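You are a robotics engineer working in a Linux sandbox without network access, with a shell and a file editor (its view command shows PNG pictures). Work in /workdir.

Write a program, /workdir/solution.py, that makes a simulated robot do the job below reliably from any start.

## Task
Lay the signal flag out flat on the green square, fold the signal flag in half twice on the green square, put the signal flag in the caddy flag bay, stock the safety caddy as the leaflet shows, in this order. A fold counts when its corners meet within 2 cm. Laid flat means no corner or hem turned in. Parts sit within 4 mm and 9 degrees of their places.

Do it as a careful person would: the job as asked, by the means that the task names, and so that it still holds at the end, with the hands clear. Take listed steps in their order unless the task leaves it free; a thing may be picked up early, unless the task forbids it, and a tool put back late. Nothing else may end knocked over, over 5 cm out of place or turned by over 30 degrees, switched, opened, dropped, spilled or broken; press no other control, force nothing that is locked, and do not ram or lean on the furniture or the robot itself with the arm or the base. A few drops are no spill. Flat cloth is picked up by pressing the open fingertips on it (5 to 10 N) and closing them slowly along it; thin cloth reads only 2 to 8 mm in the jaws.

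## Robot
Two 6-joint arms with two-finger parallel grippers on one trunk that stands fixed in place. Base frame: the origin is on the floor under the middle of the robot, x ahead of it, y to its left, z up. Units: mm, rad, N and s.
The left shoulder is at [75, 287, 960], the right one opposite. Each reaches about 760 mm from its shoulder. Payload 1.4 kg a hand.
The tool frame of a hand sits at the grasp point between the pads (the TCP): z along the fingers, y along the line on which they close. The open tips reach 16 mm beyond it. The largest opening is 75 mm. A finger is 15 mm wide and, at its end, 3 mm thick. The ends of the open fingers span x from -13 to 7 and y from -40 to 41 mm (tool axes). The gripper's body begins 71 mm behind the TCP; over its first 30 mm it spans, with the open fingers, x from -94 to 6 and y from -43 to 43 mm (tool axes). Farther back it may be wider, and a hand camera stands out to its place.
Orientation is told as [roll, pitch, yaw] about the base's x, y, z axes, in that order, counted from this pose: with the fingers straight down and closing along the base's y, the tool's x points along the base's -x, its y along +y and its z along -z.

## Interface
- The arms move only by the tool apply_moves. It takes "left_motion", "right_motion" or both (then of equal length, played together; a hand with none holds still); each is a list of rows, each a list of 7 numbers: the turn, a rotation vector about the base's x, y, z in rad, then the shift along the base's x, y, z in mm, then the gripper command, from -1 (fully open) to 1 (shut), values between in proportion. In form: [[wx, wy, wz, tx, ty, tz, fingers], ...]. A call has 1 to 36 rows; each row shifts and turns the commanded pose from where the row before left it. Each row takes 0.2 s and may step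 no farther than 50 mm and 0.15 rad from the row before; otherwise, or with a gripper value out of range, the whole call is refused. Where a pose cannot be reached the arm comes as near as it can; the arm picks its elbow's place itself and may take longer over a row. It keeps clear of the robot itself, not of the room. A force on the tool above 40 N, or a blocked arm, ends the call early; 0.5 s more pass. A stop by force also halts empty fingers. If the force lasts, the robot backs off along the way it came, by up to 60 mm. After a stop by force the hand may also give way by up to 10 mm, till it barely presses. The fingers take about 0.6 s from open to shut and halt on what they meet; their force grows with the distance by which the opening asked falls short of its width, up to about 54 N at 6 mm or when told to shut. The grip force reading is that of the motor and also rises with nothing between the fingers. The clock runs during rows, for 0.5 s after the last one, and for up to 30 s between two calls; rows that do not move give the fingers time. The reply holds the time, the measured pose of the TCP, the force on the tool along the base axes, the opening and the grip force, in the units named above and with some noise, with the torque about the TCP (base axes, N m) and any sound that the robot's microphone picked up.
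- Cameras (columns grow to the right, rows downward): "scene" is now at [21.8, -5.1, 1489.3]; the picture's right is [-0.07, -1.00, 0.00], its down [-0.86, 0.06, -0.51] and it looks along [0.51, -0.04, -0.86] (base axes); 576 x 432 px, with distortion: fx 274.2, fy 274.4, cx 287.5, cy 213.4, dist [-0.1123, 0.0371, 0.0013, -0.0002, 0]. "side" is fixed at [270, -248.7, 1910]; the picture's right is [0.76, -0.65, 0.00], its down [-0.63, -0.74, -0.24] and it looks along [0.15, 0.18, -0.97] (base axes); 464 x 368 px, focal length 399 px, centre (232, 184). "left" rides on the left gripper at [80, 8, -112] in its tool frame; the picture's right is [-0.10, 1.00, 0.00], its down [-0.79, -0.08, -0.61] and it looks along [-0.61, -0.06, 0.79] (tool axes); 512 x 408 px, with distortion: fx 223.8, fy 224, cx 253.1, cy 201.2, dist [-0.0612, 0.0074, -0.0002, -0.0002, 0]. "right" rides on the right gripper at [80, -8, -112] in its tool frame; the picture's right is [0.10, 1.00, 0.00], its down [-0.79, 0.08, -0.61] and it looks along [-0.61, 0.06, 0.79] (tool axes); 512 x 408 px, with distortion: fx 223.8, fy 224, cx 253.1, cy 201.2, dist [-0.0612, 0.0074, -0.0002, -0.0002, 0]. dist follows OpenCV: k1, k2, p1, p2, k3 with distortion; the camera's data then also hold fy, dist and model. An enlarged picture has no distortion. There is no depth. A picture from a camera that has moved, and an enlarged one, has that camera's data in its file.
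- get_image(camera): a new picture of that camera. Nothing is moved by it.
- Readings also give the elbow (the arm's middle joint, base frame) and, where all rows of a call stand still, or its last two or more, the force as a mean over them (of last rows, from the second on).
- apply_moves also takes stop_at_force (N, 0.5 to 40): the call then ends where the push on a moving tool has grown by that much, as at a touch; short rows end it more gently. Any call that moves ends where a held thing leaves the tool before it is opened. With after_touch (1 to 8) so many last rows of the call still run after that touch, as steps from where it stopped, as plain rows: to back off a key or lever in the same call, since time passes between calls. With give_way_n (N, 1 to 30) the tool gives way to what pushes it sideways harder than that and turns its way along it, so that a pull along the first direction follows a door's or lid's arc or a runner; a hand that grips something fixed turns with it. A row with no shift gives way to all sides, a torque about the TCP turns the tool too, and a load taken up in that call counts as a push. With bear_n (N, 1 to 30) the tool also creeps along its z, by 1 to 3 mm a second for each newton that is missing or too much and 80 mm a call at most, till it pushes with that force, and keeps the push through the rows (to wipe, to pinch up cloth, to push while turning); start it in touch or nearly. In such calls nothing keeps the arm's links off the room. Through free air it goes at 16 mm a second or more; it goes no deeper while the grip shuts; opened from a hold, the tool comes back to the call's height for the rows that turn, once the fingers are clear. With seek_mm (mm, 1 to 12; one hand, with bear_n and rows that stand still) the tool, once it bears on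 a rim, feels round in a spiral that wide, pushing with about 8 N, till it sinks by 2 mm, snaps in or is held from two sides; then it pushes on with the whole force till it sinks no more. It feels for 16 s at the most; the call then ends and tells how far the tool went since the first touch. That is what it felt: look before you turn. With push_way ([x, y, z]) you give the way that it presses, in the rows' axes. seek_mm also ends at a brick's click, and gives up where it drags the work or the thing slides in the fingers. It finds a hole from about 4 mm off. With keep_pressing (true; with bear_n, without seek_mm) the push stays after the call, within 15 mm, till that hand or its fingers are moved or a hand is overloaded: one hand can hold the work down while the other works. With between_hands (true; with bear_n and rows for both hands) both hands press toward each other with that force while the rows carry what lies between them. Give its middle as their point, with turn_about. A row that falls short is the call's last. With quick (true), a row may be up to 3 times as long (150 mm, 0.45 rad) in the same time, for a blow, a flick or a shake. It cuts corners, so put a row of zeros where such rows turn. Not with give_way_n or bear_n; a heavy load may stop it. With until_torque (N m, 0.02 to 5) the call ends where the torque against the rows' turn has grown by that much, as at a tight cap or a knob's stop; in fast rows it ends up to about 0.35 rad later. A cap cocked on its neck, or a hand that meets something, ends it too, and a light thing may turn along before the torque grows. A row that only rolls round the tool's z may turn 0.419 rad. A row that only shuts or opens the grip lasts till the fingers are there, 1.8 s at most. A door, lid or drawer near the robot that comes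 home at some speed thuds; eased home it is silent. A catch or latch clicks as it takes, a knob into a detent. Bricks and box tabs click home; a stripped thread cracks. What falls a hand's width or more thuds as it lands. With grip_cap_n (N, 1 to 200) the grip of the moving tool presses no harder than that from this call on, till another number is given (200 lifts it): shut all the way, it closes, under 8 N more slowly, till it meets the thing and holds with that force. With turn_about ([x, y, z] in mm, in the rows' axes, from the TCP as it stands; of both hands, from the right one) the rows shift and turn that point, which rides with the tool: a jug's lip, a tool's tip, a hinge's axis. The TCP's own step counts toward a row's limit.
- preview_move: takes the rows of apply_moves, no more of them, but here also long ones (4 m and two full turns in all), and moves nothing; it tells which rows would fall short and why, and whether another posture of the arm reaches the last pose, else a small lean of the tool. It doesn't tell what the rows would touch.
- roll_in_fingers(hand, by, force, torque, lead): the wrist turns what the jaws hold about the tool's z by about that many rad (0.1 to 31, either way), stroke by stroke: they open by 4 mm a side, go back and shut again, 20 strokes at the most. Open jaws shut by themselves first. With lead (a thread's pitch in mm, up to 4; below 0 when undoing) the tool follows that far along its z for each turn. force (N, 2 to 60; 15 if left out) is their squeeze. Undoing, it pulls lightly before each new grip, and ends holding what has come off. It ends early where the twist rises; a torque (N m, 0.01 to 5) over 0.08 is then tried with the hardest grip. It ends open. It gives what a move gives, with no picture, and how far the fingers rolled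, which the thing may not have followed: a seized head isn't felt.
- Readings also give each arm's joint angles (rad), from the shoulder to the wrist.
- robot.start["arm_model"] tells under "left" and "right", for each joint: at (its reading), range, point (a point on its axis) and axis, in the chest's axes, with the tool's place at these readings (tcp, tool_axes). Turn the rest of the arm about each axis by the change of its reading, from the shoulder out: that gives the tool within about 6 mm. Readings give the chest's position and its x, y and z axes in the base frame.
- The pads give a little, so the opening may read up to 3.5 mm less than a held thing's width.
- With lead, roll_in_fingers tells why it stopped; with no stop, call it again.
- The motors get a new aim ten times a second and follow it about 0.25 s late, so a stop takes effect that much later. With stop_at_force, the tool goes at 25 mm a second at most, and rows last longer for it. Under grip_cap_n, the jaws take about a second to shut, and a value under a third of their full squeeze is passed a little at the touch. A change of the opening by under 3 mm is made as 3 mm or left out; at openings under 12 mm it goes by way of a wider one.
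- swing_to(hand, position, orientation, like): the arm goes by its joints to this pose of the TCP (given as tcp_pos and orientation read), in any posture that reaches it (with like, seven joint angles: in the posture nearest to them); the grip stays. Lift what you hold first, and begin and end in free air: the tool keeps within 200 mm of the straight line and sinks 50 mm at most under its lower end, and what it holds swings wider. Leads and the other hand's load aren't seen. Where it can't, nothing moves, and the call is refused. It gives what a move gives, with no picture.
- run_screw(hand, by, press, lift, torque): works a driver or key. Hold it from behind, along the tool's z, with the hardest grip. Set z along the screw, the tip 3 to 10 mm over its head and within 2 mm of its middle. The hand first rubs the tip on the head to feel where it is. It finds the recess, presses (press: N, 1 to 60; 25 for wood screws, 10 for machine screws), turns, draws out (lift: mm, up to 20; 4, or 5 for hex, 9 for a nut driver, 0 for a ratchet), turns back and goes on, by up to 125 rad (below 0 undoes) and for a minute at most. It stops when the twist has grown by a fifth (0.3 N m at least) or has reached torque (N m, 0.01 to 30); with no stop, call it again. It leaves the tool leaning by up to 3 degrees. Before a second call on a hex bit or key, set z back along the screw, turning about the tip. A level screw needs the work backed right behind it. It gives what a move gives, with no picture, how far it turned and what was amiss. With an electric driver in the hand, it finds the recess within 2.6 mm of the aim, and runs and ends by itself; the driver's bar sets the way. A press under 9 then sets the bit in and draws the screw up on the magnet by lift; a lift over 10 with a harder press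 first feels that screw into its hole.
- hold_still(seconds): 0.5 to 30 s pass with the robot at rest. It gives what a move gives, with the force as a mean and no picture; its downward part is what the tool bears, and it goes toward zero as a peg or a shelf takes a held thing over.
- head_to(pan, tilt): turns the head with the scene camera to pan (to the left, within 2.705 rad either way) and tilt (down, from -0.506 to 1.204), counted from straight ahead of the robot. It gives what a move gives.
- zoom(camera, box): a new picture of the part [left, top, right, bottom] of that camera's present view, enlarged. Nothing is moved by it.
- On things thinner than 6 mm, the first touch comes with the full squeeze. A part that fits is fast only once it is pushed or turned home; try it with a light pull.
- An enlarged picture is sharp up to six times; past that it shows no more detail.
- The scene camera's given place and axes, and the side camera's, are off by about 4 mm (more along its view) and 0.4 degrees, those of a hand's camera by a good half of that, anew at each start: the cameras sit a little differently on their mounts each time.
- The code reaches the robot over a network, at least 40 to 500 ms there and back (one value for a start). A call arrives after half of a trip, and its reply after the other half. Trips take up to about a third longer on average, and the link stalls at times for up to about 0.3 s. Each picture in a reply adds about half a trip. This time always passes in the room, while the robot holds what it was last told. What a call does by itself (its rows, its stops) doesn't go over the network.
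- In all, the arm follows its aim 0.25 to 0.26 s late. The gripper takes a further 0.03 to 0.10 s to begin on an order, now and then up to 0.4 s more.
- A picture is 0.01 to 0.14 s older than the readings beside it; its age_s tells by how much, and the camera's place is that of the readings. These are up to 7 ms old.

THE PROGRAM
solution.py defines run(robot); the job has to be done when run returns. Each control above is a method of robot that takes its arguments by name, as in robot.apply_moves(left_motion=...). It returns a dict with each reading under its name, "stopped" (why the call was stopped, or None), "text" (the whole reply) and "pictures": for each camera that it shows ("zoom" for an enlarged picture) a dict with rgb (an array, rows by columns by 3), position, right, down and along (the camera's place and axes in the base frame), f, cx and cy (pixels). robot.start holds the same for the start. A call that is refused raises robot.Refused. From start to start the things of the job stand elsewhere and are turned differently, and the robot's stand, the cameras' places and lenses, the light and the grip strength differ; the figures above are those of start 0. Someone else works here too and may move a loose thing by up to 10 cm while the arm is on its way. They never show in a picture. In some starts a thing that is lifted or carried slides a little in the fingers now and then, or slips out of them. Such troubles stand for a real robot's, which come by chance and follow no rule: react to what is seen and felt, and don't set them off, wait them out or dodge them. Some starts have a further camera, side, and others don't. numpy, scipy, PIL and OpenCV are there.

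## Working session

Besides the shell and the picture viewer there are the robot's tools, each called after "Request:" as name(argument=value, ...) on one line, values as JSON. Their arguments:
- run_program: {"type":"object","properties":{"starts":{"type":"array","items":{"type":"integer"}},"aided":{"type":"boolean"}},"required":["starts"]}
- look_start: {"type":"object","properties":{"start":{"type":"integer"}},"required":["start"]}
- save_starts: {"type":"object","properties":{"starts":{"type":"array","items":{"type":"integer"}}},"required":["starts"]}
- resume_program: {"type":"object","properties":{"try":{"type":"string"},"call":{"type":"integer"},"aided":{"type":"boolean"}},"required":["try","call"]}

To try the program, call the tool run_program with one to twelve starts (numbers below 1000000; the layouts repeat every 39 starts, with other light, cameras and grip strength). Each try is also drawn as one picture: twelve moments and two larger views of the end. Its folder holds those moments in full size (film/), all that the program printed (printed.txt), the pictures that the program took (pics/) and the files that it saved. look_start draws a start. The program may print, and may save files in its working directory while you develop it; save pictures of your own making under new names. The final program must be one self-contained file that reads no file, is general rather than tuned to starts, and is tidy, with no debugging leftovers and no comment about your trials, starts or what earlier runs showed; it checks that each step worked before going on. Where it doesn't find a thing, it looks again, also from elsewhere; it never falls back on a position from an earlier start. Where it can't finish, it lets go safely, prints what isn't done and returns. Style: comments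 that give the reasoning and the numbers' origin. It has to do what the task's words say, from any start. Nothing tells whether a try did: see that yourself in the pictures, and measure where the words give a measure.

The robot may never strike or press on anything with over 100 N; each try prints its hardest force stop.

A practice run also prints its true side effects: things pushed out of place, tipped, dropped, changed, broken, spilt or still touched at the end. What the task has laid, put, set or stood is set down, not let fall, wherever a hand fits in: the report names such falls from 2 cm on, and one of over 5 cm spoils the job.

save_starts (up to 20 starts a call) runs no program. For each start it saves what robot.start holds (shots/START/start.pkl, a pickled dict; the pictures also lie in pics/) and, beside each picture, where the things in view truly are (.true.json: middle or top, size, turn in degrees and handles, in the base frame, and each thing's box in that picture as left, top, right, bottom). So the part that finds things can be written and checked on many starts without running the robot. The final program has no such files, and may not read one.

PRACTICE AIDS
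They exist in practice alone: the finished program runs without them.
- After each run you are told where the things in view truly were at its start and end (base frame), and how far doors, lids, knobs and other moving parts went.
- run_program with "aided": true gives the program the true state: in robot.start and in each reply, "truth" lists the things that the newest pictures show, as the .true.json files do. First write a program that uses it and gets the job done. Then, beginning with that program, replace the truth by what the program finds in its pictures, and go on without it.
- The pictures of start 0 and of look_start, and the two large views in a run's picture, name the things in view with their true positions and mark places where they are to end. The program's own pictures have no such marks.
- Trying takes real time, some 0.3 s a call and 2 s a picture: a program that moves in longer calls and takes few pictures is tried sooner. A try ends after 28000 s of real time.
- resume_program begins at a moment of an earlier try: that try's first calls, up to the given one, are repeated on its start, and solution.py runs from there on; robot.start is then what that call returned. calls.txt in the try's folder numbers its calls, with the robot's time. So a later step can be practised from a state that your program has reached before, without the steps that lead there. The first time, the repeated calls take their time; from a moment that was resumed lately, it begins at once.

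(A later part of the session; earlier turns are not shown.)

```bash
cd /workdir && cat src/50_cloth.py
```

```text
# ---------------------------------------------------------------------------
# Handling the flag
# ---------------------------------------------------------------------------
NEAREST_TIP = 260.0      # nearer than this, a spun hand's camera meets the robot's own deck
HOLDS_CLOTH = 0.7        # empty jaws read 0.0; two layers about 1.8
STILL = np.zeros(3)


def pressing(force):
    return {"bear_n": force, "push_way": [0, 0, -1]}


def lower(hands, opening, heights):
    """Bring fingertips over their spots, {arm: (xy, axes)}, and down by stages. Each stage
    steers out what the joints' friction left of the one before."""
    for arm, (xy, R) in hands.items():
        arm.travel(tcp_for(at_height(xy, 60), R), R, opening)
    follow({arm: [(tcp_for(at_height(xy, heights[0] + 10), R), R)] for arm, (xy, R) in hands.items()},
           step=25, rest=2)
    for height in heights:
        ease({arm: at_height(xy, height) - arm.tip for arm, (xy, _) in hands.items()}, 3)


def press(hands, opening, force):
    lower(hands, opening, (10, -2))
    ease(dict.fromkeys(hands, STILL), 3, **pressing(force))
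    LOG("down", *[x for a, (xy, R) in hands.items() for x in (a.tip - at_height(xy, 0), a.force)])


def unload(arms):
    """Rise off the bench. Pressing has moved the command, so it is taken up anew in free air."""
    ease(dict.fromkeys(arms, 22 * UP), 5)
    for arm in arms:
        arm.resume_from_reading()


def pinch(hands, opening, force):
    """Gather the cloth between pressing fingertips into a ridge, grip it and lift it a little.
    The ridge stands up in the last 19 mm; shutting these at once keeps it from slipping out."""
    for harder in (0, 2, 4):
        press(hands, opening, force + harder)
        ease(dict.fromkeys(hands, STILL), round((opening - 19) / 4), opening=19, rest=2,
             **pressing(force + harder))
        ease(dict.fromkeys(hands, STILL), 1, opening=0, rest=0)
        unload(hands)
        LOG("pinched", *[a.gap for a in hands])
        hands = {arm: spot for arm, spot in hands.items() if arm.gap < HOLDS_CLOTH}
        if not hands:
            return
    raise Failed("the flag could not be pinched up")


def carry(ways, step=8.0):
    """Take held cloth along {arm: [(fingertip place, axes), ...]} and check that it came along."""
    follow({arm: [arm.leaned(tcp_for(tip, R), R, slack=0.08) for tip, R in way] for arm, way in ways.items()},
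           step=step)
    LOG("carried", *[x for a in ways for x in (a.tip, a.gap)])
    return all(arm.gap >= HOLDS_CLOTH for arm in ways)


def upright_pose(arm, xy, R):
    """The TCP's pose with the fingertips on the bench, leaning no more than a firm arm needs."""
    return arm.leaned(tcp_for(at_height(xy, 0), R), R, slack=0.14)


def glide(ways, force):
    """Slide pressing fingertips along {arm: [(xy, axes), ...]}, a place a row."""
    plans = {}
    for arm, way in ways.items():
        z = (arm.aimed[0] + arm.aimed[1] @ TIP_IN_TOOL)[2]
        poses = [arm.calibration.reading(*arm.leaned(tcp_for(np.r_[xy, z], R), R, slack=0.14)) for xy, R in way]
        plans[arm] = poses, [arm.opening] * len(poses)
    why = play(plans, **pressing(force))
    LOG("glided", *[x for arm, way in ways.items() for x in (arm.tip - at_height(way[-1][0], 0), arm.force)])
    return why


class Tow:
    """The flag dragged from one pose to another, on an arc, by one pressing fingertip.

    The bench's friction acts as at a radius r round the middle of the cloth's weight. On an arc of
    radius R it has no moment about a point r * r / R outside the middle, so the cloth does not
    twist under a fingertip there. A lead along the way keeps it trailing straight."""

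    def __init__(self, flag, start, goal):
        self.flag, self.start, self.angle = flag, start, wrap(goal[2] - start[2])
        self.chord = placed(goal, flag.middle) - placed(start, flag.middle)
        way = heading(self.chord) - self.angle / 2 - start[2]
        offset = flag.radius ** 2 * 2 * math.sin(self.angle / 2) / max(length(self.chord), 1.0)
        # Cloth buckles when over about 100 mm of it are pushed ahead of the fingertip.
        to_edge = min(np.array(FLAG) / 2 / (np.abs(toward(way)) + 1e-9))
        lead = np.clip(to_edge - 105, 50, 70) if flag.flat else 50.0
        self.contact = flag.middle + lead * toward(way) - offset * toward(way + math.pi / 2)
        self.run = 8 * length(self.tip(0.125) - self.tip(0))

    def pose(self, share):
        yaw, turns = self.start[2] + share * self.angle, self.angle / (2 * math.pi)
        run = share * length(self.chord) * np.sinc(share * turns) / np.sinc(turns)
        middle = (placed(self.start, self.flag.middle)
                  + run * toward(heading(self.chord) + (share - 1) * self.angle / 2))
        return np.r_[middle - placed(np.array([0, 0, yaw]), self.flag.middle), yaw]

    def tip(self, share):
        return placed(self.pose(share), self.contact)


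class Hold:
    """Pressing fingertips on points of the flag, {arm: own xy}, that slide it about."""

    FORCE = 4.0
    YAWS = {"left": -0.35, "right": 0.45}     # the hands' cameras then stand away from each other

    def __init__(self, pose, contacts, opening=0):
        self.pose, self.contacts = pose, {arm: np.array(own, float) for arm, own in contacts.items()}
        self.yaws = {arm: self.YAWS[arm.side] - pose[2] for arm in contacts}
        self.trim = 0.0
        press({arm: (xy, upright_pose(arm, xy, R)[1]) for arm, (xy, R) in self.hands(pose).items()}, opening, self.FORCE)
        self.offset = self.excess()

    def line(self):
        """Unit vectors, in the flag's axes, that point away from the other fingertip."""
        middle = np.mean(list(self.contacts.values()), axis=0)
        return {arm: unit(own - middle) for arm, own in self.contacts.items()}

    def excess(self):
        """How much farther apart the fingertips are than their points of the flag."""
        return sum((local(self.pose, arm.tip) - self.contacts[arm]) @ out for arm, out in self.line().items())

    def hands(self, pose):
        return {arm: (placed(pose, self.contacts[arm] + out * self.trim / 2), tool_axes(pose[2] + self.yaws[arm]))
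                for arm, out in self.line().items()}

    def reaches(self, pose):
        """Whether the hands get there without leaning by over 42 degrees."""
        poses = {arm: upright_pose(arm, *spot) for arm, spot in self.hands(pose).items()}
        return all(-R[2, 2] > math.cos(math.radians(42)) and arm.slack(p, R) >= 0.14 for arm, (p, R) in poses.items())

    def slide(self, goal, wider=0.0):
        """Take the flag to a pose while the fingertips draw apart by some mm. The joints' friction
        would let their distance stray by up to 10 mm, so it is steered every 12 rows."""
        start, before, after = self.pose, self.hands(self.pose), self.hands(goal)
        goal = np.r_[goal[:2], start[2] + wrap(goal[2] - start[2])]
        count = max(math.ceil(max(length(after[arm][0] - before[arm][0]) for arm in before) / 3.5),
                    math.ceil(abs(wider) / 2.5), 3)
        for part in np.array_split(np.arange(1, count + 1), math.ceil(count / 12)):
            correction, rows = -0.8 * (self.excess() - self.offset), []
            for k in part:
                for arm, out in self.line().items():
                    self.contacts[arm] += out * wider / 2 / count
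                self.trim += correction / len(part)
                self.pose = start + (goal - start) * k / count
                rows.append(self.hands(self.pose))
            glide({arm: [row[arm] for row in rows] for arm in self.contacts}, self.FORCE)
            LOG("spacing", self.excess() - self.offset, self.trim)

    def wait(self, rows):
        ease(dict.fromkeys(self.contacts, STILL), rows, **pressing(self.FORCE))

    def release(self):
        unload(list(self.contacts))


class FlagWork:
    """Flattens, folds and stows the flag. The left hand works alone unless said otherwise."""

    def __init__(self, bench):
        self.bench, self.left, self.right = bench, bench.left, bench.right
        self.seen = None         # the flag as the last step left it

    def on_square(self, x, y, yaw=0.0):
        return np.r_[placed(self.bench.square, (x, y)), self.bench.square[2] + yaw]

    def views(self):
        """Wide pictures of the flag's side of the bench, each from another turn of the head."""
        self.bench.park(self.left)
        self.bench.park(self.right)
        for pan, tilt in ((0.25, 1.0), (-0.1, 1.0), (0.6, 0.9)):
            self.bench.face(pan, tilt)
            yield self.bench.overview()

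    def look(self):
        for wide in self.views():
            rough = spot_flag(wide, self.on_square(-260, -340)[:2], self.on_square(480, 620)[:2])
            if rough is not None:
                view = self.bench.close_up(at_height(placed(rough, box_corners(FLAG, 30)), 0))
                flag = Spread(view, rough)
                DEV_spread(self.bench, view, flag)
                if flag.seen:
                    return flag
        raise Failed("the flag was not found")

    def look_folded(self):
        corners = placed(self.bench.square, box_corners(SQUARE, 8))
        for _ in self.views():
            view = self.bench.close_up(at_height(corners, 0))
            folded = Folded(view, corners.min(0), corners.max(0))
            DEV_folded(self.bench, view, folded)
            if folded.seen:
                return folded
        raise Failed("the folded flag was not found")

    # ----- towing -----------------------------------------------------------
    def trespass(self, tow):
        """By how many mm in all a tow breaks its bounds: the fingertip on the cloth, clear of the
        flap's roll and in easy reach; the cloth on the bench, clear of caddy and leaflet."""
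        flag, (x, y) = tow.flag, tow.contact
        excess = [abs(x) - 125, y - HOIST + 30, HOIST - y - flag.reach(np.clip(x, -130, 130)) + 45]
        hull = box_corners(FLAG)
        hull[2:, 1] = HOIST - flag.reach(-130), HOIST - flag.reach(130)
        for share in (0.25, 0.5, 0.75):
            x, y = local(self.bench.square, placed(tow.pose(share), hull)).T
            excess += [BENCH_FRONT - 70 - x.min(), x.max() - 340, -222 - y.min(), y.max() - BENCH_LEFT]
        for share in (0, 0.5, 1):
            tip = tow.tip(share)
            excess += [NEAREST_TIP - tip[0], length(tip - ARM_BASE["left"][:2]) - 570]
        return np.maximum(excess, 0).sum()

    def next_tow(self, flag, goals):
        """The shortest tow to one of the goals, or else the first of two by way of another pose."""
        def cost(*tows):
            return sum(100 + tow.run + 20 * self.trespass(tow) for tow in tows)

        direct = min((Tow(flag, flag.pose, goal) for goal in goals), key=cost)
        if self.trespass(direct) == 0:
            return direct
        goal, ticks = direct.pose(1), np.r_[-180:181:45.0, -20, 20]
        stops = [np.r_[(flag.pose[:2] + goal[:2]) / 2 + (x, y), flag.pose[2] + share * direct.angle]
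                 for x in ticks for y in ticks for share in (0, 0.5, 1)]
        plans = [(direct,)] + [(Tow(flag, flag.pose, stop), Tow(flag, stop, goal)) for stop in stops]
        return min(plans, key=lambda tows: cost(*tows))[0]

    def tow(self, tow):
        arm = self.left
        shares = np.linspace(0, 1, math.ceil(max(tow.run / 3.5, abs(tow.angle) / 0.05)) + 1)
        tips = [tow.tip(share) for share in shares]
        yaw = np.mean([arm.azimuth(tip) for tip in tips]) - tow.angle / 2
        axes = [tool_axes(yaw + share * tow.angle) for share in shares]
        LOG("tow", tow.contact, tips[0], tips[-1], tow.pose(1) * [1, 1, 57.3], self.trespass(tow))
        press({arm: (tips[0], upright_pose(arm, tips[0], axes[0])[1])}, 0, 3)
        glide({arm: list(zip(tips, axes))[1:]}, 3)
        unload([arm])

    def bring(self, flag, goals, within_mm, within_degrees):
        """Tow the flag until it lies at one of the goals."""
        for _ in range(6):
            if any(length(goal[:2] - flag.pose[:2]) < within_mm
                   and abs(wrap(goal[2] - flag.pose[2])) < math.radians(within_degrees) for goal in goals):
                return flag
            self.tow(self.next_tow(flag, goals))
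            flag = self.look()
        raise Failed("the flag could not be drawn into place")

    # ----- laying it flat ---------------------------------------------------
    def drop_flap(self, flag, push_to):
        """Push the flag over the bench's front edge until the flap falls open, and draw it back."""
        corner, yaw = flag.flap_corner, math.radians(-104)

        def at_edge(inside):
            """The pose with the flap's corner so far inside the edge."""
            return self.on_square(BENCH_FRONT + inside - placed(np.array([0, 0, yaw]), corner)[0], -33, yaw)

        flag = self.bring(flag, [at_edge(148)], 25, 8)
        DEV_mark(self, "edge")
        hold = Hold(flag.pose, {self.left: (0, corner[1] - 38)})
        hold.slide(at_edge(110))
        hold.release()
        flag = self.look()
        y = min(corner[1] + 75, HOIST - 30)
        hold = Hold(flag.pose, {self.left: (-120, y), self.right: (120, y)})
        hold.slide(at_edge(66), wider=-8)
        hold.slide(at_edge(push_to))
        hold.wait(6)
        DEV_truth(self.bench, "hung")
        side = local(self.bench.square, hold.pose)[1]
        hold.slide(self.on_square(-170, side, -math.pi / 2))
        goals = [self.on_square(x, side, -math.pi / 2) for x in range(0, -170, -10)]
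        hold.slide(next(filter(hold.reaches, goals), goals[-1]))
        DEV_truth(self.bench, "back")
        hold.release()

    def nudge(self, start, end):
        """Slide a pressing fingertip from one spot to another."""
        arm = self.left
        R = tool_axes(arm.azimuth((start + end) / 2))
        press({arm: (start, upright_pose(arm, start, R)[1])}, 0, 3)
        glide({arm: [(xy, R) for xy in np.linspace(start, end, math.ceil(length(end - start) / 3.5) + 1)[1:]]}, 3)
        unload([arm])

    def lay_flat(self):
        flag = self.look()
        for push_to in (38, 15, 0):
            if not flag.flat:
                self.drop_flap(flag, push_to)
                flag = self.look()
                DEV_mark(self, "dropped")
        if not flag.flat:
            raise Failed("the flag would not lie flat")
        # Within the square, it goes toward where both hands reach it best.
        self.seen = self.bring(flag, [self.on_square(np.clip(430 - self.bench.square[0], -8, 10), 8)], 11, 3)

    # ----- folding ----------------------------------------------------------
    def fold_lengthwise(self, flag):
        """Both hands pinch the long middle line at its ends and lift it, so that the halves hang
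        side by side. Drawn toward the robot as they sink, these lie down one on the other.
        Tells whether both grips held."""
        yaw, fly = flag.pose[2], HOIST - flag.reach(0) + 18
        # The second fold moves the upper fly corner outward by about 15 mm. Pinching the fly a
        # little beyond its middle leaves that corner short by half as much beforehand.
        spots = {self.left: placed(flag.pose, (np.mean(flag.sides(HOIST - BAND - 12)), HOIST - 18)),
                 self.right: placed(flag.pose, (np.mean(flag.sides(fly)) + V['fly'], fly))}
        hands = {arm: (xy, arm.level_axes([xy], yaw)) for arm, xy in spots.items()}
        LOG("spots", *spots.values())
        pinch(hands, 44, 7)
        DEV_truth(self.bench, "pinched")
        # The crease ends as near as the deck and the square allow. The hems touch down on the
        # shallow part of the way, which turns them outward and not under.
        end = max(325, self.bench.square[0] - 160) - min(xy[0] for xy in spots.values())
        far = end + 235
        # Forward, height, and how far the fingers lean (share of 32 degrees) to lay the crease over.
        way = np.array([(0, 80, 0), (0.4 * far, 145, 0.3), (far, 152, 0.7), (far - 20, 135, 0.8),
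                        (end + 90, 88, 1), (end + 40, 50, 1), (end, 10, 1)])
        axis = np.r_[toward(yaw - math.pi / 2), 0] * math.radians(32)
        ways = {arm: [(at_height(xy + forward * toward(yaw), height), turn(lean * axis) @ R)
                      for forward, height, lean in way] for arm, (xy, R) in hands.items()}
        held = carry({arm: way[:3] for arm, way in ways.items()})
        DEV_truth(self.bench, "up")
        if held:
            held = carry({arm: way[3:] for arm, way in ways.items()})
            DEV_truth(self.bench, "laid")
        if not held:
            carry({arm: [(at_height(arm.tip, 12), arm.aimed[1])] for arm in hands})
            DEV_truth(self.bench, "lowered")
        ease(dict.fromkeys(hands, 5 * UP), 4, opening=22 if held else 50)
        ease(dict.fromkeys(hands, np.r_[-20 * held * toward(yaw), 60]), 6)
        return held

    def spread_out(self):
        """Draw the long edges apart again after the flag has sunk together along its middle."""
        for side in (-1, 1):
            heap = self.look_folded()
            ends = dict(zip((self.right, self.left), heap.span(1, 0, width=100) + (45, -45)))
            spans = {arm: heap.span(0, y) for arm, y in ends.items()}
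            hold = {arm: (spans[arm][max(side, 0)] - side * 22, y) for arm, y in ends.items()}
            run = FLAG[0] + 20 - min(np.ptp(span) for span in spans.values())
            if side < 0:
                run = min(run, min(placed(heap.pose, own)[0] for own in hold.values()) - NEAREST_TIP)
            LOG("spread_out", side, spans.values(), run)
            if run > 30:
                hold = Hold(heap.pose, hold)
                goals = [np.r_[placed(heap.pose, (side * far, 0)), heap.pose[2]] for far in np.arange(run, 0, -10)]
                hold.slide(next(filter(hold.reaches, goals), goals[-1]))
                hold.release()

    def fold_across(self, strip):
        """The strip is lifted by its middle and laid down doubled, as in the first fold.
        Tells whether the grip held."""
        arm, (hoist, fly) = self.left, strip.corners()
        # The fold runs square to the line between the corners that are to meet. The hoist half
        # goes round the outside of it, which takes 12 mm more cloth.
        line = np.r_[(hoist + fly) / 2, heading(hoist - fly) - math.pi / 2 + V['skew']]
        spot = local(strip.pose, placed(line, (-70, 0)))
        near, far = strip.span(0, spot[1], width=60) - local(strip.pose, line[:2])[0]
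        start, middle = placed(line, [(near + 15, V['bias']), ((near + far) / 2 + V['far'], V['bias'])])
        R = tool_axes(line[2])
        LOG("spots", start, middle, hoist, fly)
        # Only beside the crease does a pinch raise both layers. The ridge runs right across and
        # stays standing, so it can be taken again in its middle, from where the strip hangs square.
        pinch({arm: (start, R)}, 72, 6)
        carry({arm: [(at_height(start, 32), R)]})
        ease({arm: STILL}, 6, opening=72)
        DEV_truth(self.bench, "ridge")
        arm.go(tcp_for(at_height(middle, 32), R), R, step=8)
        arm.shift(at_height(middle, 8) - arm.tip, step=6, rest=1)
        ease({arm: at_height(middle, -2) - arm.tip}, 3)
        ease({arm: STILL}, 3, **pressing(5))
        LOG("redown", arm.tip - at_height(middle, 0))
        ease({arm: STILL}, 10, opening=19, rest=1, **pressing(5))
        ease({arm: STILL}, 1, opening=0, rest=0)
        unload([arm])
        # A long shallow drag draws the under half out straight. It ends where the right hand
        # can reach the fold, with room for a finger between fold and caddy.
        x, square = max(-95, 300 - self.bench.square[0]), tool_axes(self.bench.square[2])
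        way = [(at_height(self.on_square(x, y), height), square) for y, height in (
            (100, 190), (200, 190), (160, 160), (100, 140), (20, 115), (-60, 80), (-110, 50), (-140, 20))]
        held = carry({arm: [(at_height(middle, 180), R)]}, step=10)
        DEV_truth(self.bench, "hang")
        DEV_shake(self.bench, arm)
        held = held and carry({arm: way[:2]}, step=20) and carry({arm: way[2:]}, step=10)
        ease({arm: STILL}, 4, opening=30)
        ease({arm: np.array([0, -10, 70])}, 6)
        return held

    def square_up(self, packet):
        """Push in the layer that sticks out at the far edge, beside the loose corners."""
        corner = local(packet.pose, packet.corners()[0])
        self.nudge(*placed(packet.pose, [corner + (14, -V['side']), corner + (-V['depth'], -V['side'])]))

    def stow(self, packet):
        """The right hand takes all four layers at the last fold: one finger pins them while the
        other sweeps the fold up against it. The packet then trails over the wall into the bay."""
        arm, bench, opening = self.right, self.bench, 56
        bench.find_caddy()
        x, left = packet.span(0, 0, width=100).mean(), toward(packet.pose[2] + math.pi / 2)
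        pin = placed(packet.pose, (x, packet.span(1, x)[0] + 32))
        spot = pin - left * (opening / 2 + 1.5)
        R = arm.level_axes([spot, pin], heading(left))
        lower({arm: (spot, R)}, opening, (25, 12, 0))
        ease({arm: STILL}, 3, **pressing(6))
        ease({arm: np.r_[left * (opening - 19) / 2, 0]}, 10, opening=19, rest=2, **pressing(6))
        ease({arm: np.r_[left * 7, 0]}, 1, opening=0, rest=0)
        unload([arm])
        # Along the bay's middle line, from its left wall: y and height.
        way = [(at_height(placed(bench.caddy, (BAY_MIDDLE[0], y)), height), tool_axes(bench.caddy[2]))
               for y, height in ((150, 58), (112, 62), (40, 55), (-30, 40), (-76, 20))]
        if carry({arm: [(at_height(pin - 10 * left, 45), R)]}):
            carry({arm: way})
        ease({arm: STILL}, 4, opening=22)
        ease({arm: 70 * UP}, 7)

    def in_bay(self):
        """Whether the bay shows cloth, and none is left beside the caddy or over its wall."""
        bench = self.bench
        bench.park(self.right)
        bench.find_caddy()
        corners = placed(bench.caddy, box_corners((BAY[0] + 60, 400)) + (BAY_MIDDLE[0], 80))
        view = bench.close_up(at_height(corners, 20))
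        DEV_bay(bench, view)
        plan = Plan(view, corners.min(0), corners.max(0), RIM, 2.0)
        cloth, own = ndimage.binary_opening(plan.mask(RED, YELLOW), iterations=2), local(bench.caddy, plan.xy)
        inside, outside = (4 * (cloth & where).sum() for where in (within(own, BAY, 0, BAY_MIDDLE), own[..., 1] > CADDY[1] / 2 + 4))
        LOG("bay", inside, outside)
        return inside > 8000 and outside < 600

    # ----- the steps, each checked and tried again --------------------------
    def fold_once(self):
        for attempt in range(3):
            if attempt:
                self.spread_out()
                self.lay_flat()
            DEV_mark(self, "flat")
            if self.fold_lengthwise(self.seen):
                break
        else:
            raise Failed("the flag kept slipping from the fingers")
        self.seen = self.look_folded()
        DEV_mark(self, "one")
        if not self.seen.measures(STRIP):
            raise Failed("the first fold came out askew")

    def fold_again(self):
        for _ in range(3):
            self.fold_across(self.seen)
            self.seen = self.look_folded()
            DEV_mark(self, "two")
            if self.seen.size[1] < STRIP[1] - 90:     # else it slipped early and is still a strip
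                break
        if not self.seen.measures(PACKET):
            raise Failed("the second fold came out askew")

    def put_away(self):
        for _ in range(3):
            self.stow(self.seen)
            if self.in_bay():
                return
            self.seen = self.look_folded()
        raise Failed("the flag would not go into the bay")
```

```bash
cd /workdir && for s in 61 66 68 70 71 73 74 76 77 78 79; do grep -E "ridge|redown|hang|pinched" runs/137_start$s/log.txt | tail -5 | cut -c1-150; echo; done; cat dev/devhead.py
```

```text
1751 #305 STOPPED stopped in row 6 (right hand): the force on the tool changed by as much as was asked; the commanded pose now lies on the row's line,
1797 #334 STOPPED stopped in row 7 (right hand): the force on the tool changed by as much as was asked; the commanded pose now lies on the row's line,
1848 #363 STOPPED stopped in row 7 (right hand): the force on the tool changed by as much as was asked; the commanded pose now lies on the row's line,
1892 #391 STOPPED stopped in row 7 (right hand): the force on the tool changed by as much as was asked; the commanded pose now lies on the row's line,
1937 #420 STOPPED stopped in row 7 (right hand): the force on the tool changed by as much as was asked; the commanded pose now lies on the row's line,

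1513 #299 STOPPED stopped in row 10 (right hand): the force on the tool changed by as much as was asked; the commanded pose now lies on the row's line
1561 #331 STOPPED stopped in row 4 (right hand): the force on the tool changed by as much as was asked; the commanded pose now lies on the row's line,
1596 #352 STOPPED stopped in row 8 (right hand): the force on the tool changed by as much as was asked; the commanded pose now lies on the row's line,
1640 #380 STOPPED stopped in row 7 (right hand): the force on the tool changed by as much as was asked; the commanded pose now lies on the row's line,
1693 #409 STOPPED stopped in row 7 (right hand): the force on the tool changed by as much as was asked; the commanded pose now lies on the row's line,

1759 #278 STOPPED stopped in row 8 (right hand): the force on the tool changed by as much as was asked; the commanded pose now lies on the row's line,
1908 #355 STOPPED stopped in row 5 (right hand): the force on the tool changed by as much as was asked; the commanded pose now lies on the row's line,
1961 #385 STOPPED stopped in row 9 (right hand): the force on the tool changed by as much as was asked; the commanded pose now lies on the row's line,
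2009 #417 STOPPED stopped in row 6 (right hand): the force on the tool changed by as much as was asked; the commanded pose now lies on the row's line,
2057 #445 STOPPED stopped in row 7 (right hand): the force on the tool changed by as much as was asked; the commanded pose now lies on the row's line,

1547 #277 STOPPED stopped in row 5 (right hand): the force on the tool changed by as much as was asked; the commanded pose now lies on the row's line,
1677 #356 STOPPED stopped in row 7 (right hand): the force on the tool changed by as much as was asked; the commanded pose now lies on the row's line,
1721 #384 STOPPED stopped in row 7 (right hand): the force on the tool changed by as much as was asked; the commanded pose now lies on the row's line,
1758 #411 STOPPED stopped in row 5 (right hand): the force on the tool changed by as much as was asked; the commanded pose now lies on the row's line,
1819 #445 STOPPED stopped in row 5 (right hand): the force on the tool changed by as much as was asked; the commanded pose now lies on the row's line,

1726 #297 STOPPED stopped in row 4 (right hand): the force on the tool changed by as much as was asked; the commanded pose now lies on the row's line,
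1818 #353 STOPPED stopped in row 6 (right hand): the force on the tool changed by as much as was asked; the commanded pose now lies on the row's line,
2008 #399 STOPPED stopped in row 12 (right hand): the force on the tool changed by as much as was asked; the commanded pose now lies on the row's line
2081 #438 STOPPED stopped in row 7 (right hand): the force on the tool changed by as much as was asked; the commanded pose now lies on the row's line,
2126 #467 STOPPED stopped in row 8 (right hand): the force on the tool changed by as much as was asked; the commanded pose now lies on the row's line,

1705 #261 STOPPED stopped in row 7 (right hand): the force on the tool changed by as much as was asked; the commanded pose now lies on the row's line,
1741 #288 STOPPED stopped in row 4 (right hand): the force on the tool changed by as much as was asked; the commanded pose now lies on the row's line,
1781 #318 STOPPED stopped in row 6 (right hand): the force on the tool changed by as much as was asked; the commanded pose now lies on the row's line,
1834 #351 STOPPED stopped in row 3 (right hand): the force on the tool changed by as much as was asked; the commanded pose now lies on the row's line,
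1869 #372 STOPPED stopped in row 6 (right hand): the force on the tool changed by as much as was asked; the commanded pose now lies on the row's line,

2031 #413 STOPPED stopped in row 14 (right hand): the force on the tool changed by as much as was asked; the commanded pose now lies on the row's line
2034 #415 STOPPED stopped in row 3 (right hand): the force on the tool changed by as much as was asked; the commanded pose now lies on the row's line,
2063 #436 STOPPED stopped in row 8 (right hand): the force on the tool changed by as much as was asked; the commanded pose now lies on the row's line,
2100 #465 STOPPED stopped in row 6 (right hand): the force on the tool changed by as much as was asked; the commanded pose now lies on the row's line,
2138 #494 STOPPED stopped in row 5 (right hand): the force on the tool changed by as much as was asked; the commanded pose now lies on the row's line,

1756 #351 STOPPED stopped in row 4 (right hand): the force on the tool changed by as much as was asked; the commanded pose now lies on the row's line,
1790 #372 STOPPED stopped in row 8 (right hand): the force on the tool changed by as much as was asked; the commanded pose now lies on the row's line,
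1839 #400 STOPPED stopped in row 8 (right hand): the force on the tool changed by as much as was asked; the commanded pose now lies on the row's line,
1883 #430 STOPPED stopped in row 5 (right hand): the force on the tool changed by as much as was asked; the commanded pose now lies on the row's line,
1946 #468 STOPPED stopped in row 3 (right hand): the force on the tool changed by as much as was asked; the commanded pose now lies on the row's line,

1654 #350 STOPPED stopped in row 9 (right hand): the force on the tool changed by as much as was asked; the commanded pose now lies on the row's line,
1701 #377 STOPPED stopped in row 7 (right hand): the force on the tool changed by as much as was asked; the commanded pose now lies on the row's line,
1712 #385 STOPPED stopped in row 3 (right hand): the force on the tool changed by as much as was asked; the commanded pose now lies on the row's line,
1752 #406 STOPPED stopped in row 7 (right hand): the force on the tool changed by as much as was asked; the commanded pose now lies on the row's line,
1806 #434 STOPPED stopped in row 5 (right hand): the force on the tool changed by as much as was asked; the commanded pose now lies on the row's line,

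1928 #455 STOPPED stopped in row 3 (right hand): the force on the tool changed by as much as was asked; the commanded pose now lies on the row's line,
1979 #466 STOPPED stopped in row 3 (right hand): the force on the tool changed by as much as was asked; the commanded pose now lies on the row's line,
2093 #486 STOPPED stopped in row 3 (right hand): the force on the tool changed by as much as was asked; the commanded pose now lies on the row's line,
2268 #557 STOPPED stopped in row 7 (right hand): the force on the tool changed by as much as was asked; the commanded pose now lies on the row's line,
2303 #585 STOPPED stopped in row 8 (right hand): the force on the tool changed by as much as was asked; the commanded pose now lies on the row's line,

1644 #304 STOPPED stopped in row 6 (right hand): the force on the tool changed by as much as was asked; the commanded pose now lies on the row's line,
1699 #333 STOPPED stopped in row 3 (right hand): the force on the tool changed by as much as was asked; the commanded pose now lies on the row's line,
1749 #364 STOPPED stopped in row 6 (right hand): the force on the tool changed by as much as was asked; the commanded pose now lies on the row's line,
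1800 #393 STOPPED stopped in row 8 (right hand): the force on the tool changed by as much as was asked; the commanded pose now lies on the row's line,
1844 #422 STOPPED stopped in row 3 (right hand): the force on the tool changed by as much as was asked; the commanded pose now lies on the row's line,

import pickle, time, os
np.set_printoptions(precision=2,suppress=True,linewidth=190)
T0=time.time()
_log=open('log.txt','w')
class Counted:
    def __init__(s,robot,n=0): s.r=robot; s.n=n; s.start=robot.start; s.Refused=robot.Refused; s.last=None; s.truth={}; s.trace=open('trace.txt','w'); global ROBOT; ROBOT=s
    def __getattr__(s,k):
        f=getattr(s.r,k)
        def call(**a):
            if s.n>V.get('limit',9999): raise SystemExit
            s.n+=1; r=f(**a); s.last=r
            for t in r.get('truth',[]) or []: s.truth[t['name']]=t
            if 'clock' in r:
                for h in ('left','right'):
                    if h+'_motion' in a or a.get('hand')==h: print(s.n,r['clock'],h,len(a.get(h+'_motion',[])),{x:y for x,y in a.items() if 'motion' not in x},r[h+'_tcp_pos'],r[h+'_orientation'],r[h+'_wrist_force'],r[h+'_ft_torque'],r[h+'_finger_gap'],r[h+'_grip_force'],r['stopped'],[l for l in r['text'].split('\n') if 'sound' in l or 'hear' in l or 'short' in l],file=s.trace,flush=True)
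            return r
        return call
ROBOT=None
def LOG(*a): print('%4.0f #%d'%(time.time()-T0,ROBOT.n if ROBOT else 0),*[round(float(x),2) if isinstance(x,(float,np.floating)) else x for x in a],file=_log,flush=True)
def _flat(o):
    if isinstance(o,(list,tuple)): return type(o)(_flat(x) for x in o)
    if isinstance(o,dict): return {k:_flat(v) for k,v in o.items()}
    if isinstance(o,Counted): return {'__robot__':1}
    if type(o).__name__ in globals() and hasattr(o,'__dict__'): return {'__cls__':type(o).__name__,'d':_flat(vars(o))}
    return o
def _unflat(o):
    if isinstance(o,(list,tuple)): return type(o)(_unflat(x) for x in o)
    if isinstance(o,dict):
        if '__robot__' in o: return ROBOT
        if '__cls__' in o:
            x=object.__new__(globals()[o['__cls__']]); vars(x).update(_unflat(o['d'])); return x
        return {k:_unflat(v) for k,v in o.items()}
    return o
def mark(b,tag=''):
    pickle.dump(_flat(b),open('state_%d.pkl'%ROBOT.n,'wb')); LOG('MARK',tag)
def restore(robot,run,n):
    Counted(robot,n); return _unflat(pickle.load(open('/workdir/runs/%s/state_%d.pkl'%(run,n),'rb')))
def snap(b,pts,tag):
    v=b.close_up(pts); cv2.imwrite('s%03d_%s.png'%(ROBOT.n,tag),v.rgb[:,:,::-1]); t=ROBOT.truth.get('signal flag')
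    if t: LOG('snap',tag,str(t['own_corners']).replace('.0','').replace(' ',''),t['top_z'],t['lies_open'])
    return v
def snap_sq(b,tag): return snap(b,np.vstack([at_height(placed(b.square,box_corners(SQUARE,40)),h) for h in (0,120)]),tag)
def snap_at(b,p,tag,r=70): return snap(b,np.array(p)+r*np.array([[1,1,0],[-1,-1,0],[1,-1,0],[-1,1,0]]),tag)
def snap_hand(b,arm,tag):
    v=b.enlarge(arm.side,arm.lens.at(*arm.camera_pose(*arm.pose)),arm.pose[0]+np.array([[-45,-75,-10],[-45,75,-10],[30,0,20]])@(arm.pose[1]@FINGERS_DOWN).T); cv2.imwrite('s%03d_%s.png'%(ROBOT.n,tag),v.rgb[:,:,::-1])
def snap_side(b,p,tag,r=120):
    v=b.enlarge('side',View(ROBOT.r.get_image(camera='side')['pictures']['side']),np.array(p)+r*np.array([[1,1,0],[-1,-1,0],[1,-1,0],[-1,1,0]])); ROBOT.n+=1; cv2.imwrite('s%03d_%s.png'%(ROBOT.n,tag),v.rgb[:,:,::-1])
def world(b,p):
    "true base-frame point -> the program's frame"
    t=ROBOT.truth['green square']['top']
    return placed(b.square,np.array(p,float)[...,:2]-t[:2])
def start_up(robot):
    b=Bench(Counted(robot)); L,R=b.left,b.right
    b.park(L); b.park(R); b.survey()
    G=lambda x,y:placed(b.square,(x,y))
    b.calibrate(L,[(G(-60,-100),230,0),(G(30,-220),200,0),(G(-150,-200),150,.6),(G(-150,130),160,-.7),(G(60,-150),130,-.3),(G(-40,-330),150,0),(G(-100,0),220,0)])
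    b.park(L); C=lambda x,y:placed(b.caddy,(x,y))
    b.calibrate(R,[(C(-60,-60),260,0),(C(40,-100),220,.6),(C(-100,0),160,-.6),(C(60,30),170,0),(C(-60,200),170,0),(C(-140,120),150,.5),(C(20,0),130,0)])
    b.park(R)
    return b
import json,glob
def start_number(robot):
    t={x['name']:x for x in robot.start.get('truth',[])}
    if 'signal flag' not in t: return 0
    c=np.array(t['signal flag']['own_corners'])
    def d(s):
        j=json.load(open('/workdir/shots/%d/pics/000_scene.true.json'%s)); j=j if isinstance(j,list) else j['things']
        return length(np.array([x for x in j if x['name']=='signal flag'][0]['own_corners'])-c)
    return min(range(39),key=d)
V={}
def _keep(view,tag):
    cv2.imwrite('s%03d_%s.png'%(ROBOT.n,tag),view.rgb[:,:,::-1]); d={k:x for k,x in vars(view).items() if k not in ('rgb','classes','smooth')}
    pickle.dump((d,dict(ROBOT.truth)),open('s%03d_%s.pkl'%(ROBOT.n,tag),'wb'))
def _tc(b):
    t=ROBOT.truth.get('signal flag')
    if not t or 'green square' not in ROBOT.truth: return None,None
    c=np.array(t['own_corners'],float); c[:,:2]=world(b,c); return c,t
def _gaps(c): return {n:int(round(length(c[i]-c[j]))) for n,i,j in (('AD',0,3),('BC',1,2),('AB',0,1),('DC',3,2),('AC',0,2),('BD',1,3))}
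def _show(c,t): return ' '.join('%d,%d,%d'%(*p[:2],p[2]-740) for p in np.round(c))+' top %d open %.2f'%(t['top_z']-740,t['lies_open'])
def DEV_spread(b,view,f):
    _keep(view,'spread'); c,t=_tc(b); e=''
    if t:
        u=unit(c[3,:2]-c[0,:2]); e=(f.pose-np.r_[(c[0,:2]+c[3,:2])/2+HOIST*np.array([u[1],-u[0]]),heading(u)])*[1,1,57.3]; e='err %s | %s'%(np.round(e,1),_show(c,t))
    LOG('SPREAD',np.round(f.pose*[1,1,57.3]),'reach',[int(f.reach(x)) for x in (-130,-50,20,90,130)],'flat' if f.flat else '',e)
def DEV_folded(b,view,f):
    _keep(view,'folded'); c,t=_tc(b)
    LOG('FOLDED',*((np.round(f.pose*[1,1,57.3]),np.round(f.size)) if f.seen else ()),*((_show(c,t),_gaps(c)) if t else ()))
def DEV_truth(b,tag):
    if not ROBOT.truth: return
    v=b.close_up(at_height(placed(b.square,[[-260,-230],[-260,420],[260,420],[260,-230]]),0)); _keep(v,tag.split()[0]); c,t=_tc(b)
    u=unit(c[3,:2]-c[0,:2]); w=np.array([u[1],-u[0]]); LOG('  ',tag,_show(c,t),'Bw %d Cw %d'%((c[1,:2]-c[0,:2])@w,(c[2,:2]-c[0,:2])@w))
def DEV_mark(o,tag): mark(o.bench,tag)
def DEV_strokes(f,k): return V['strokes'](f,k)
def DEV_drop_opening(): return V['drop']
def DEV_bias(): return V['bias']
def DEV_bite(): return V['bite']
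def start_up(robot):
    b=Bench(Counted(robot)); L,R=b.left,b.right
    b.park(L); b.park(R); b.survey()
    G=lambda x,y:placed(b.square,(x,y))
    b.calibrate(L,[(G(30,-220),200,0),(G(-40,-330),150,0),(G(60,-150),130,-.3),(G(-60,-100),230,0),(G(-110,-200),150,.6),(G(-110,130),160,-.7),(G(-100,0),220,0),(G(-60,300),170,-1.2),(G(0,250),150,.9)])
    b.park(L); C=lambda x,y:placed(b.caddy,(x,y))
    b.calibrate(R,[(C(-60,-60),260,0),(C(40,-100),220,.6),(C(-100,0),170,-.6),(C(60,30),170,0),(C(-60,200),170,0),(C(-120,120),150,.5),(C(20,0),130,0)])
    b.park(R)
    return b
def cloth_all(b,stage=0):
    w=FlagWork(b)
    try:
        if stage<1: flag=w.lay_flat(); mark(b,'flat')
        if stage<2: w.fold_lengthwise(flag if stage<1 else w.look()); strip=w.look_folded(); mark(b,'one')
        if stage<3: w.fold_across(strip if stage<2 else w.look_folded()); packet=w.look_folded(); mark(b,'two')
        if V.get('depth'): w.square_up(packet); packet=w.look_folded(); mark(b,'squared')
        w.stow(packet if stage<3 else w.look_folded()); b.park(b.right); b.overview(); v=b.close_up(at_height(placed(b.caddy,box_corners(CADDY,20)),20)); _keep(v,'bay'); c,t=_tc(b); LOG('BAY',_show(c,t),_gaps(c)); mark(b,'stowed')
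    except Failed as e: LOG('FAILED',e)
def auto_restore(robot,run,tag):
    "which of a batch's tries is this a resumption of?"
    r=robot.hold_still(seconds=.5); best=None
    for d in glob.glob('/workdir/runs/%s_start*'%run):
        for l in open(d+'/log.txt'):
            if 'MARK '+tag in l:
                n=int(l.split()[1][1:]); Counted(robot,n+1); b=_unflat(pickle.load(open(d+'/state_%d.pkl'%n,'rb')))
                e=length(b.left.read[0]-r['left_tcp_pos'])+length(b.right.read[0]-r['right_tcp_pos'])
                if best is None or e<best[0]: best=e,d,n
    e,d,n=best; b=restore(robot,os.path.basename(d),n); ROBOT.n+=1; s=int(d.split('start')[-1]); LOG('restored',d,n,e,time.strftime('%H:%M:%S'))
    return b,s
def right_only(robot):
    b=Bench(Counted(robot)); L,R=b.left,b.right
    b.park(L); b.park(R); b.survey(); C=lambda x,y:placed(b.caddy,(x,y))
    b.calibrate(R,[(C(60,-30),190,0),(C(40,-100),220,.6),(C(60,30),170,-.6),(C(-60,200),170,0),(C(-120,120),150,.5),(C(60,0),130,0)])
    return b
def DEV_keep(view,tag,extra=None):
    tag=tag.replace(' ','_'); _keep(view,tag)
    if extra is not None: pickle.dump(extra,open('x%03d_%s.pkl'%(ROBOT.n,tag),'wb'))
def _foot(b,name):
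    t=ROBOT.truth.get(name)
    return None if not t else np.r_[world(b,t['centre']),t['foot_top_z'][0]]
def DEV_error(b,name,foot,axis):
    if name not in ROBOT.truth: return ''
    t=ROBOT.truth[name]; m=foot+axis*SHAPES[name].height/2; return 'err %s tilt %d'%(np.round(m-np.r_[world(b,t['centre']),t['centre'][2]],1),t['tilt'])
def DEV_over(b,name):
    if name not in ROBOT.truth: return ''
    t,c=ROBOT.truth[name],ROBOT.truth['safety caddy']; h=placed(np.r_[c['centre'][:2],math.radians(c['yaw']+90)],HOLES[name][:2])
    return 'true %s z %d tilt %d'%(np.round(t['centre'][:2]-h,1),t['foot_top_z'][0]-774,t['tilt'])
def stock_all(b):
    s=Stock(b)
    try:
        for name in SHAPES: s.stock(name); mark(s,name)
    except Failed as e: LOG('FAILED',e)
    return s
def DEV_drop(s,name,a,way):
    "practice only: let the part fall somewhere on its way"
    share=V.get('drops',{}).pop(name,None)
    if share is None: return False
    k=max(1,int(share*16)); s.arm.go(*a,step=15); rows=[]; at=s.arm.aimed
    for pose in way[1:]:
        rows+=[s.arm.calibration.reading(*r[s.arm]) for r in divide({s.arm:at},{s.arm:pose},22)]; at=pose
    k=int(share*len(rows)); rows=rows[:k+3]; s.arm.play(rows,[0]*k+[60]*(len(rows)-k)); s.arm.fingers(0); LOG('DROPPED',name,share); return True
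def DEV_error(b,name,foot,axis):
    if name not in ROBOT.truth: return ''
    t=ROBOT.truth[name]; m=foot+axis*SHAPES[name].height/2; return 'err %s tilt %d yaw %d/%d'%(np.round(m-np.r_[world(b,t['centre']),t['centre'][2]],1),t['tilt'],t['yaw'],np.degrees(heading(axis)))

def DEV_note(g,*a): g.note=a
def DEV_hand(b,arm,tag):
    if not ROBOT.truth: return
    v,_=b.hand_view(arm,arm.tip+np.array([[90,-30,0],[-90,-30,0],[90,90,-50],[-90,90,-50]])); _keep(v,'h'+tag); c,t=_tc(b); LOG('  ',tag,_show(c,t),'tip',arm.tip-[0,0,740])
def DEV_bay(b,v):
    _keep(v,'bay'); c,t=_tc(b)
    if t: LOG('BAY',_show(c,t),_gaps(c))
def DEV_trouble(e):
    import traceback; LOG('FAILED',repr(e),'' if isinstance(e,Failed) else traceback.format_exc())
def DEV_shake(b,arm):
    k=V.get('shake')
    if not k: return
    p,R=arm.aim
    if k=='x': rows=[(x,0,0) for x in (20,40,0,-40,0,40,0,-40,0,40,0,-30,0,15,0,0,0)]
    if k=='y': rows=[(0,x,0) for x in (20,40,0,-40,0,40,0,-40,0,40,0,-30,0,15,0,0,0)]
    if k=='z': rows=[(0,0,x) for x in (25,45,-25,45,-25,45,-25,45,-25,45,0,0,0)]
    if k=='z': play({arm:([(p+r,R) for r in rows],[0]*len(rows))},longest=140,quick=True)
    else: arm.play([(p+r,R) for r in rows])
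    arm.rest(1.0); DEV_truth(b,'shaken'); LOG('gap',arm.gap)
```

```bash
cd /workdir && ls -t dev/e1[0-3]*.py dev/e9*.py dev/e8*.py | head -50 | xargs ls -la --time-style=full-iso | awk '{print $5,$7,$9}' | cut -c1-60; ls runs | sed 's/_start.*//' | uniq -c | tail -60 | awk '{printf "%s:%s ",$2,$1}'; grep -l "regr\|again" dev/e*.py | tr '\n' ' '
```

```text
608 04:24:29.753082776 dev/e10.py
284 12:29:12.651028995 dev/e100.py
199 12:37:48.963050772 dev/e101.py
433 12:46:48.877200082 dev/e102.py
567 12:51:59.139086631 dev/e103.py
1280 13:46:38.759202924 dev/e104.py
298 14:05:38.394406604 dev/e105.py
102 14:38:37.619356509 dev/e106.py
272 14:49:07.179383062 dev/e107.py
383 04:25:47.424661281 dev/e11.py
398 15:27:08.059479266 dev/e110.py
404 15:41:31.391515680 dev/e111.py
626 04:28:43.723472650 dev/e12.py
1564 16:00:25.809299694 dev/e125.py
2644 16:04:10.259572995 dev/e126.py
767 16:18:40.275609691 dev/e127.py
430 16:34:09.251648873 dev/e128.py
2456 16:49:37.209848298 dev/e129.py
710 04:32:41.781823080 dev/e13.py
2011 17:01:59.204181984 dev/e130.py
514 17:22:32.231771316 dev/e131.py
732 18:18:34.735913141 dev/e132.py
1761 19:28:41.351718576 dev/e134.py
1181 20:24:15.595951081 dev/e135.py
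1291 21:20:59.685384914 dev/e136.py
261 22:15:03.033831006 dev/e137.py
854 04:11:51.685770353 dev/e8.py
208 10:23:03.228336402 dev/e80.py
208 10:26:40.303881896 dev/e81.py
224 10:30:34.156743271 dev/e82.py
263 10:35:03.794970681 dev/e83.py
265 10:35:03.796679362 dev/e84.py
266 10:44:36.053437852 dev/e85.py
292 10:44:36.054765193 dev/e86.py
603 10:56:20.872944358 dev/e87.py
182 11:07:33.842822372 dev/e88.py
176 11:12:39.538835265 dev/e89.py
774 04:16:52.741783051 dev/e9.py
1425 11:20:26.826854975 dev/e90.py
209 11:27:29.900565689 dev/e91.py
207 11:31:49.330883762 dev/e92.py
822 11:41:45.034908887 dev/e93.py
160 11:48:01.294924757 dev/e94.py
330 11:53:11.681395016 dev/e95.py
1053 11:58:52.818952238 dev/e96.py
149 12:07:00.381181208 dev/e97.py
379 12:15:03.436616516 dev/e98.py
678 12:25:55.915621915 dev/e99.py
078:1 079:1 080:1 081:1 082:1 083:1 084:1 085:1 086:1 087:1 088:1 089:1 090:1 091:1 092:1 093:1 094:1 095:1 096:1 097:1 098:1 099:1 100:1 101:1 102:1 103:1 104:1 105:1 106:1 107:1 108:1 109:1 110:1 111:1 112:6 113:1 114:1 115:1 116:12 117:12 118:12 119:1 120:1 121:1 122:12 123:12 124:12 125:4 126:3 127:3 128:12 129:10 130:9 131:12 132:12 133:8 134:12 135:12 136:12 137:12 dev/e135.py dev/e95.py dev/e96.py 
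```

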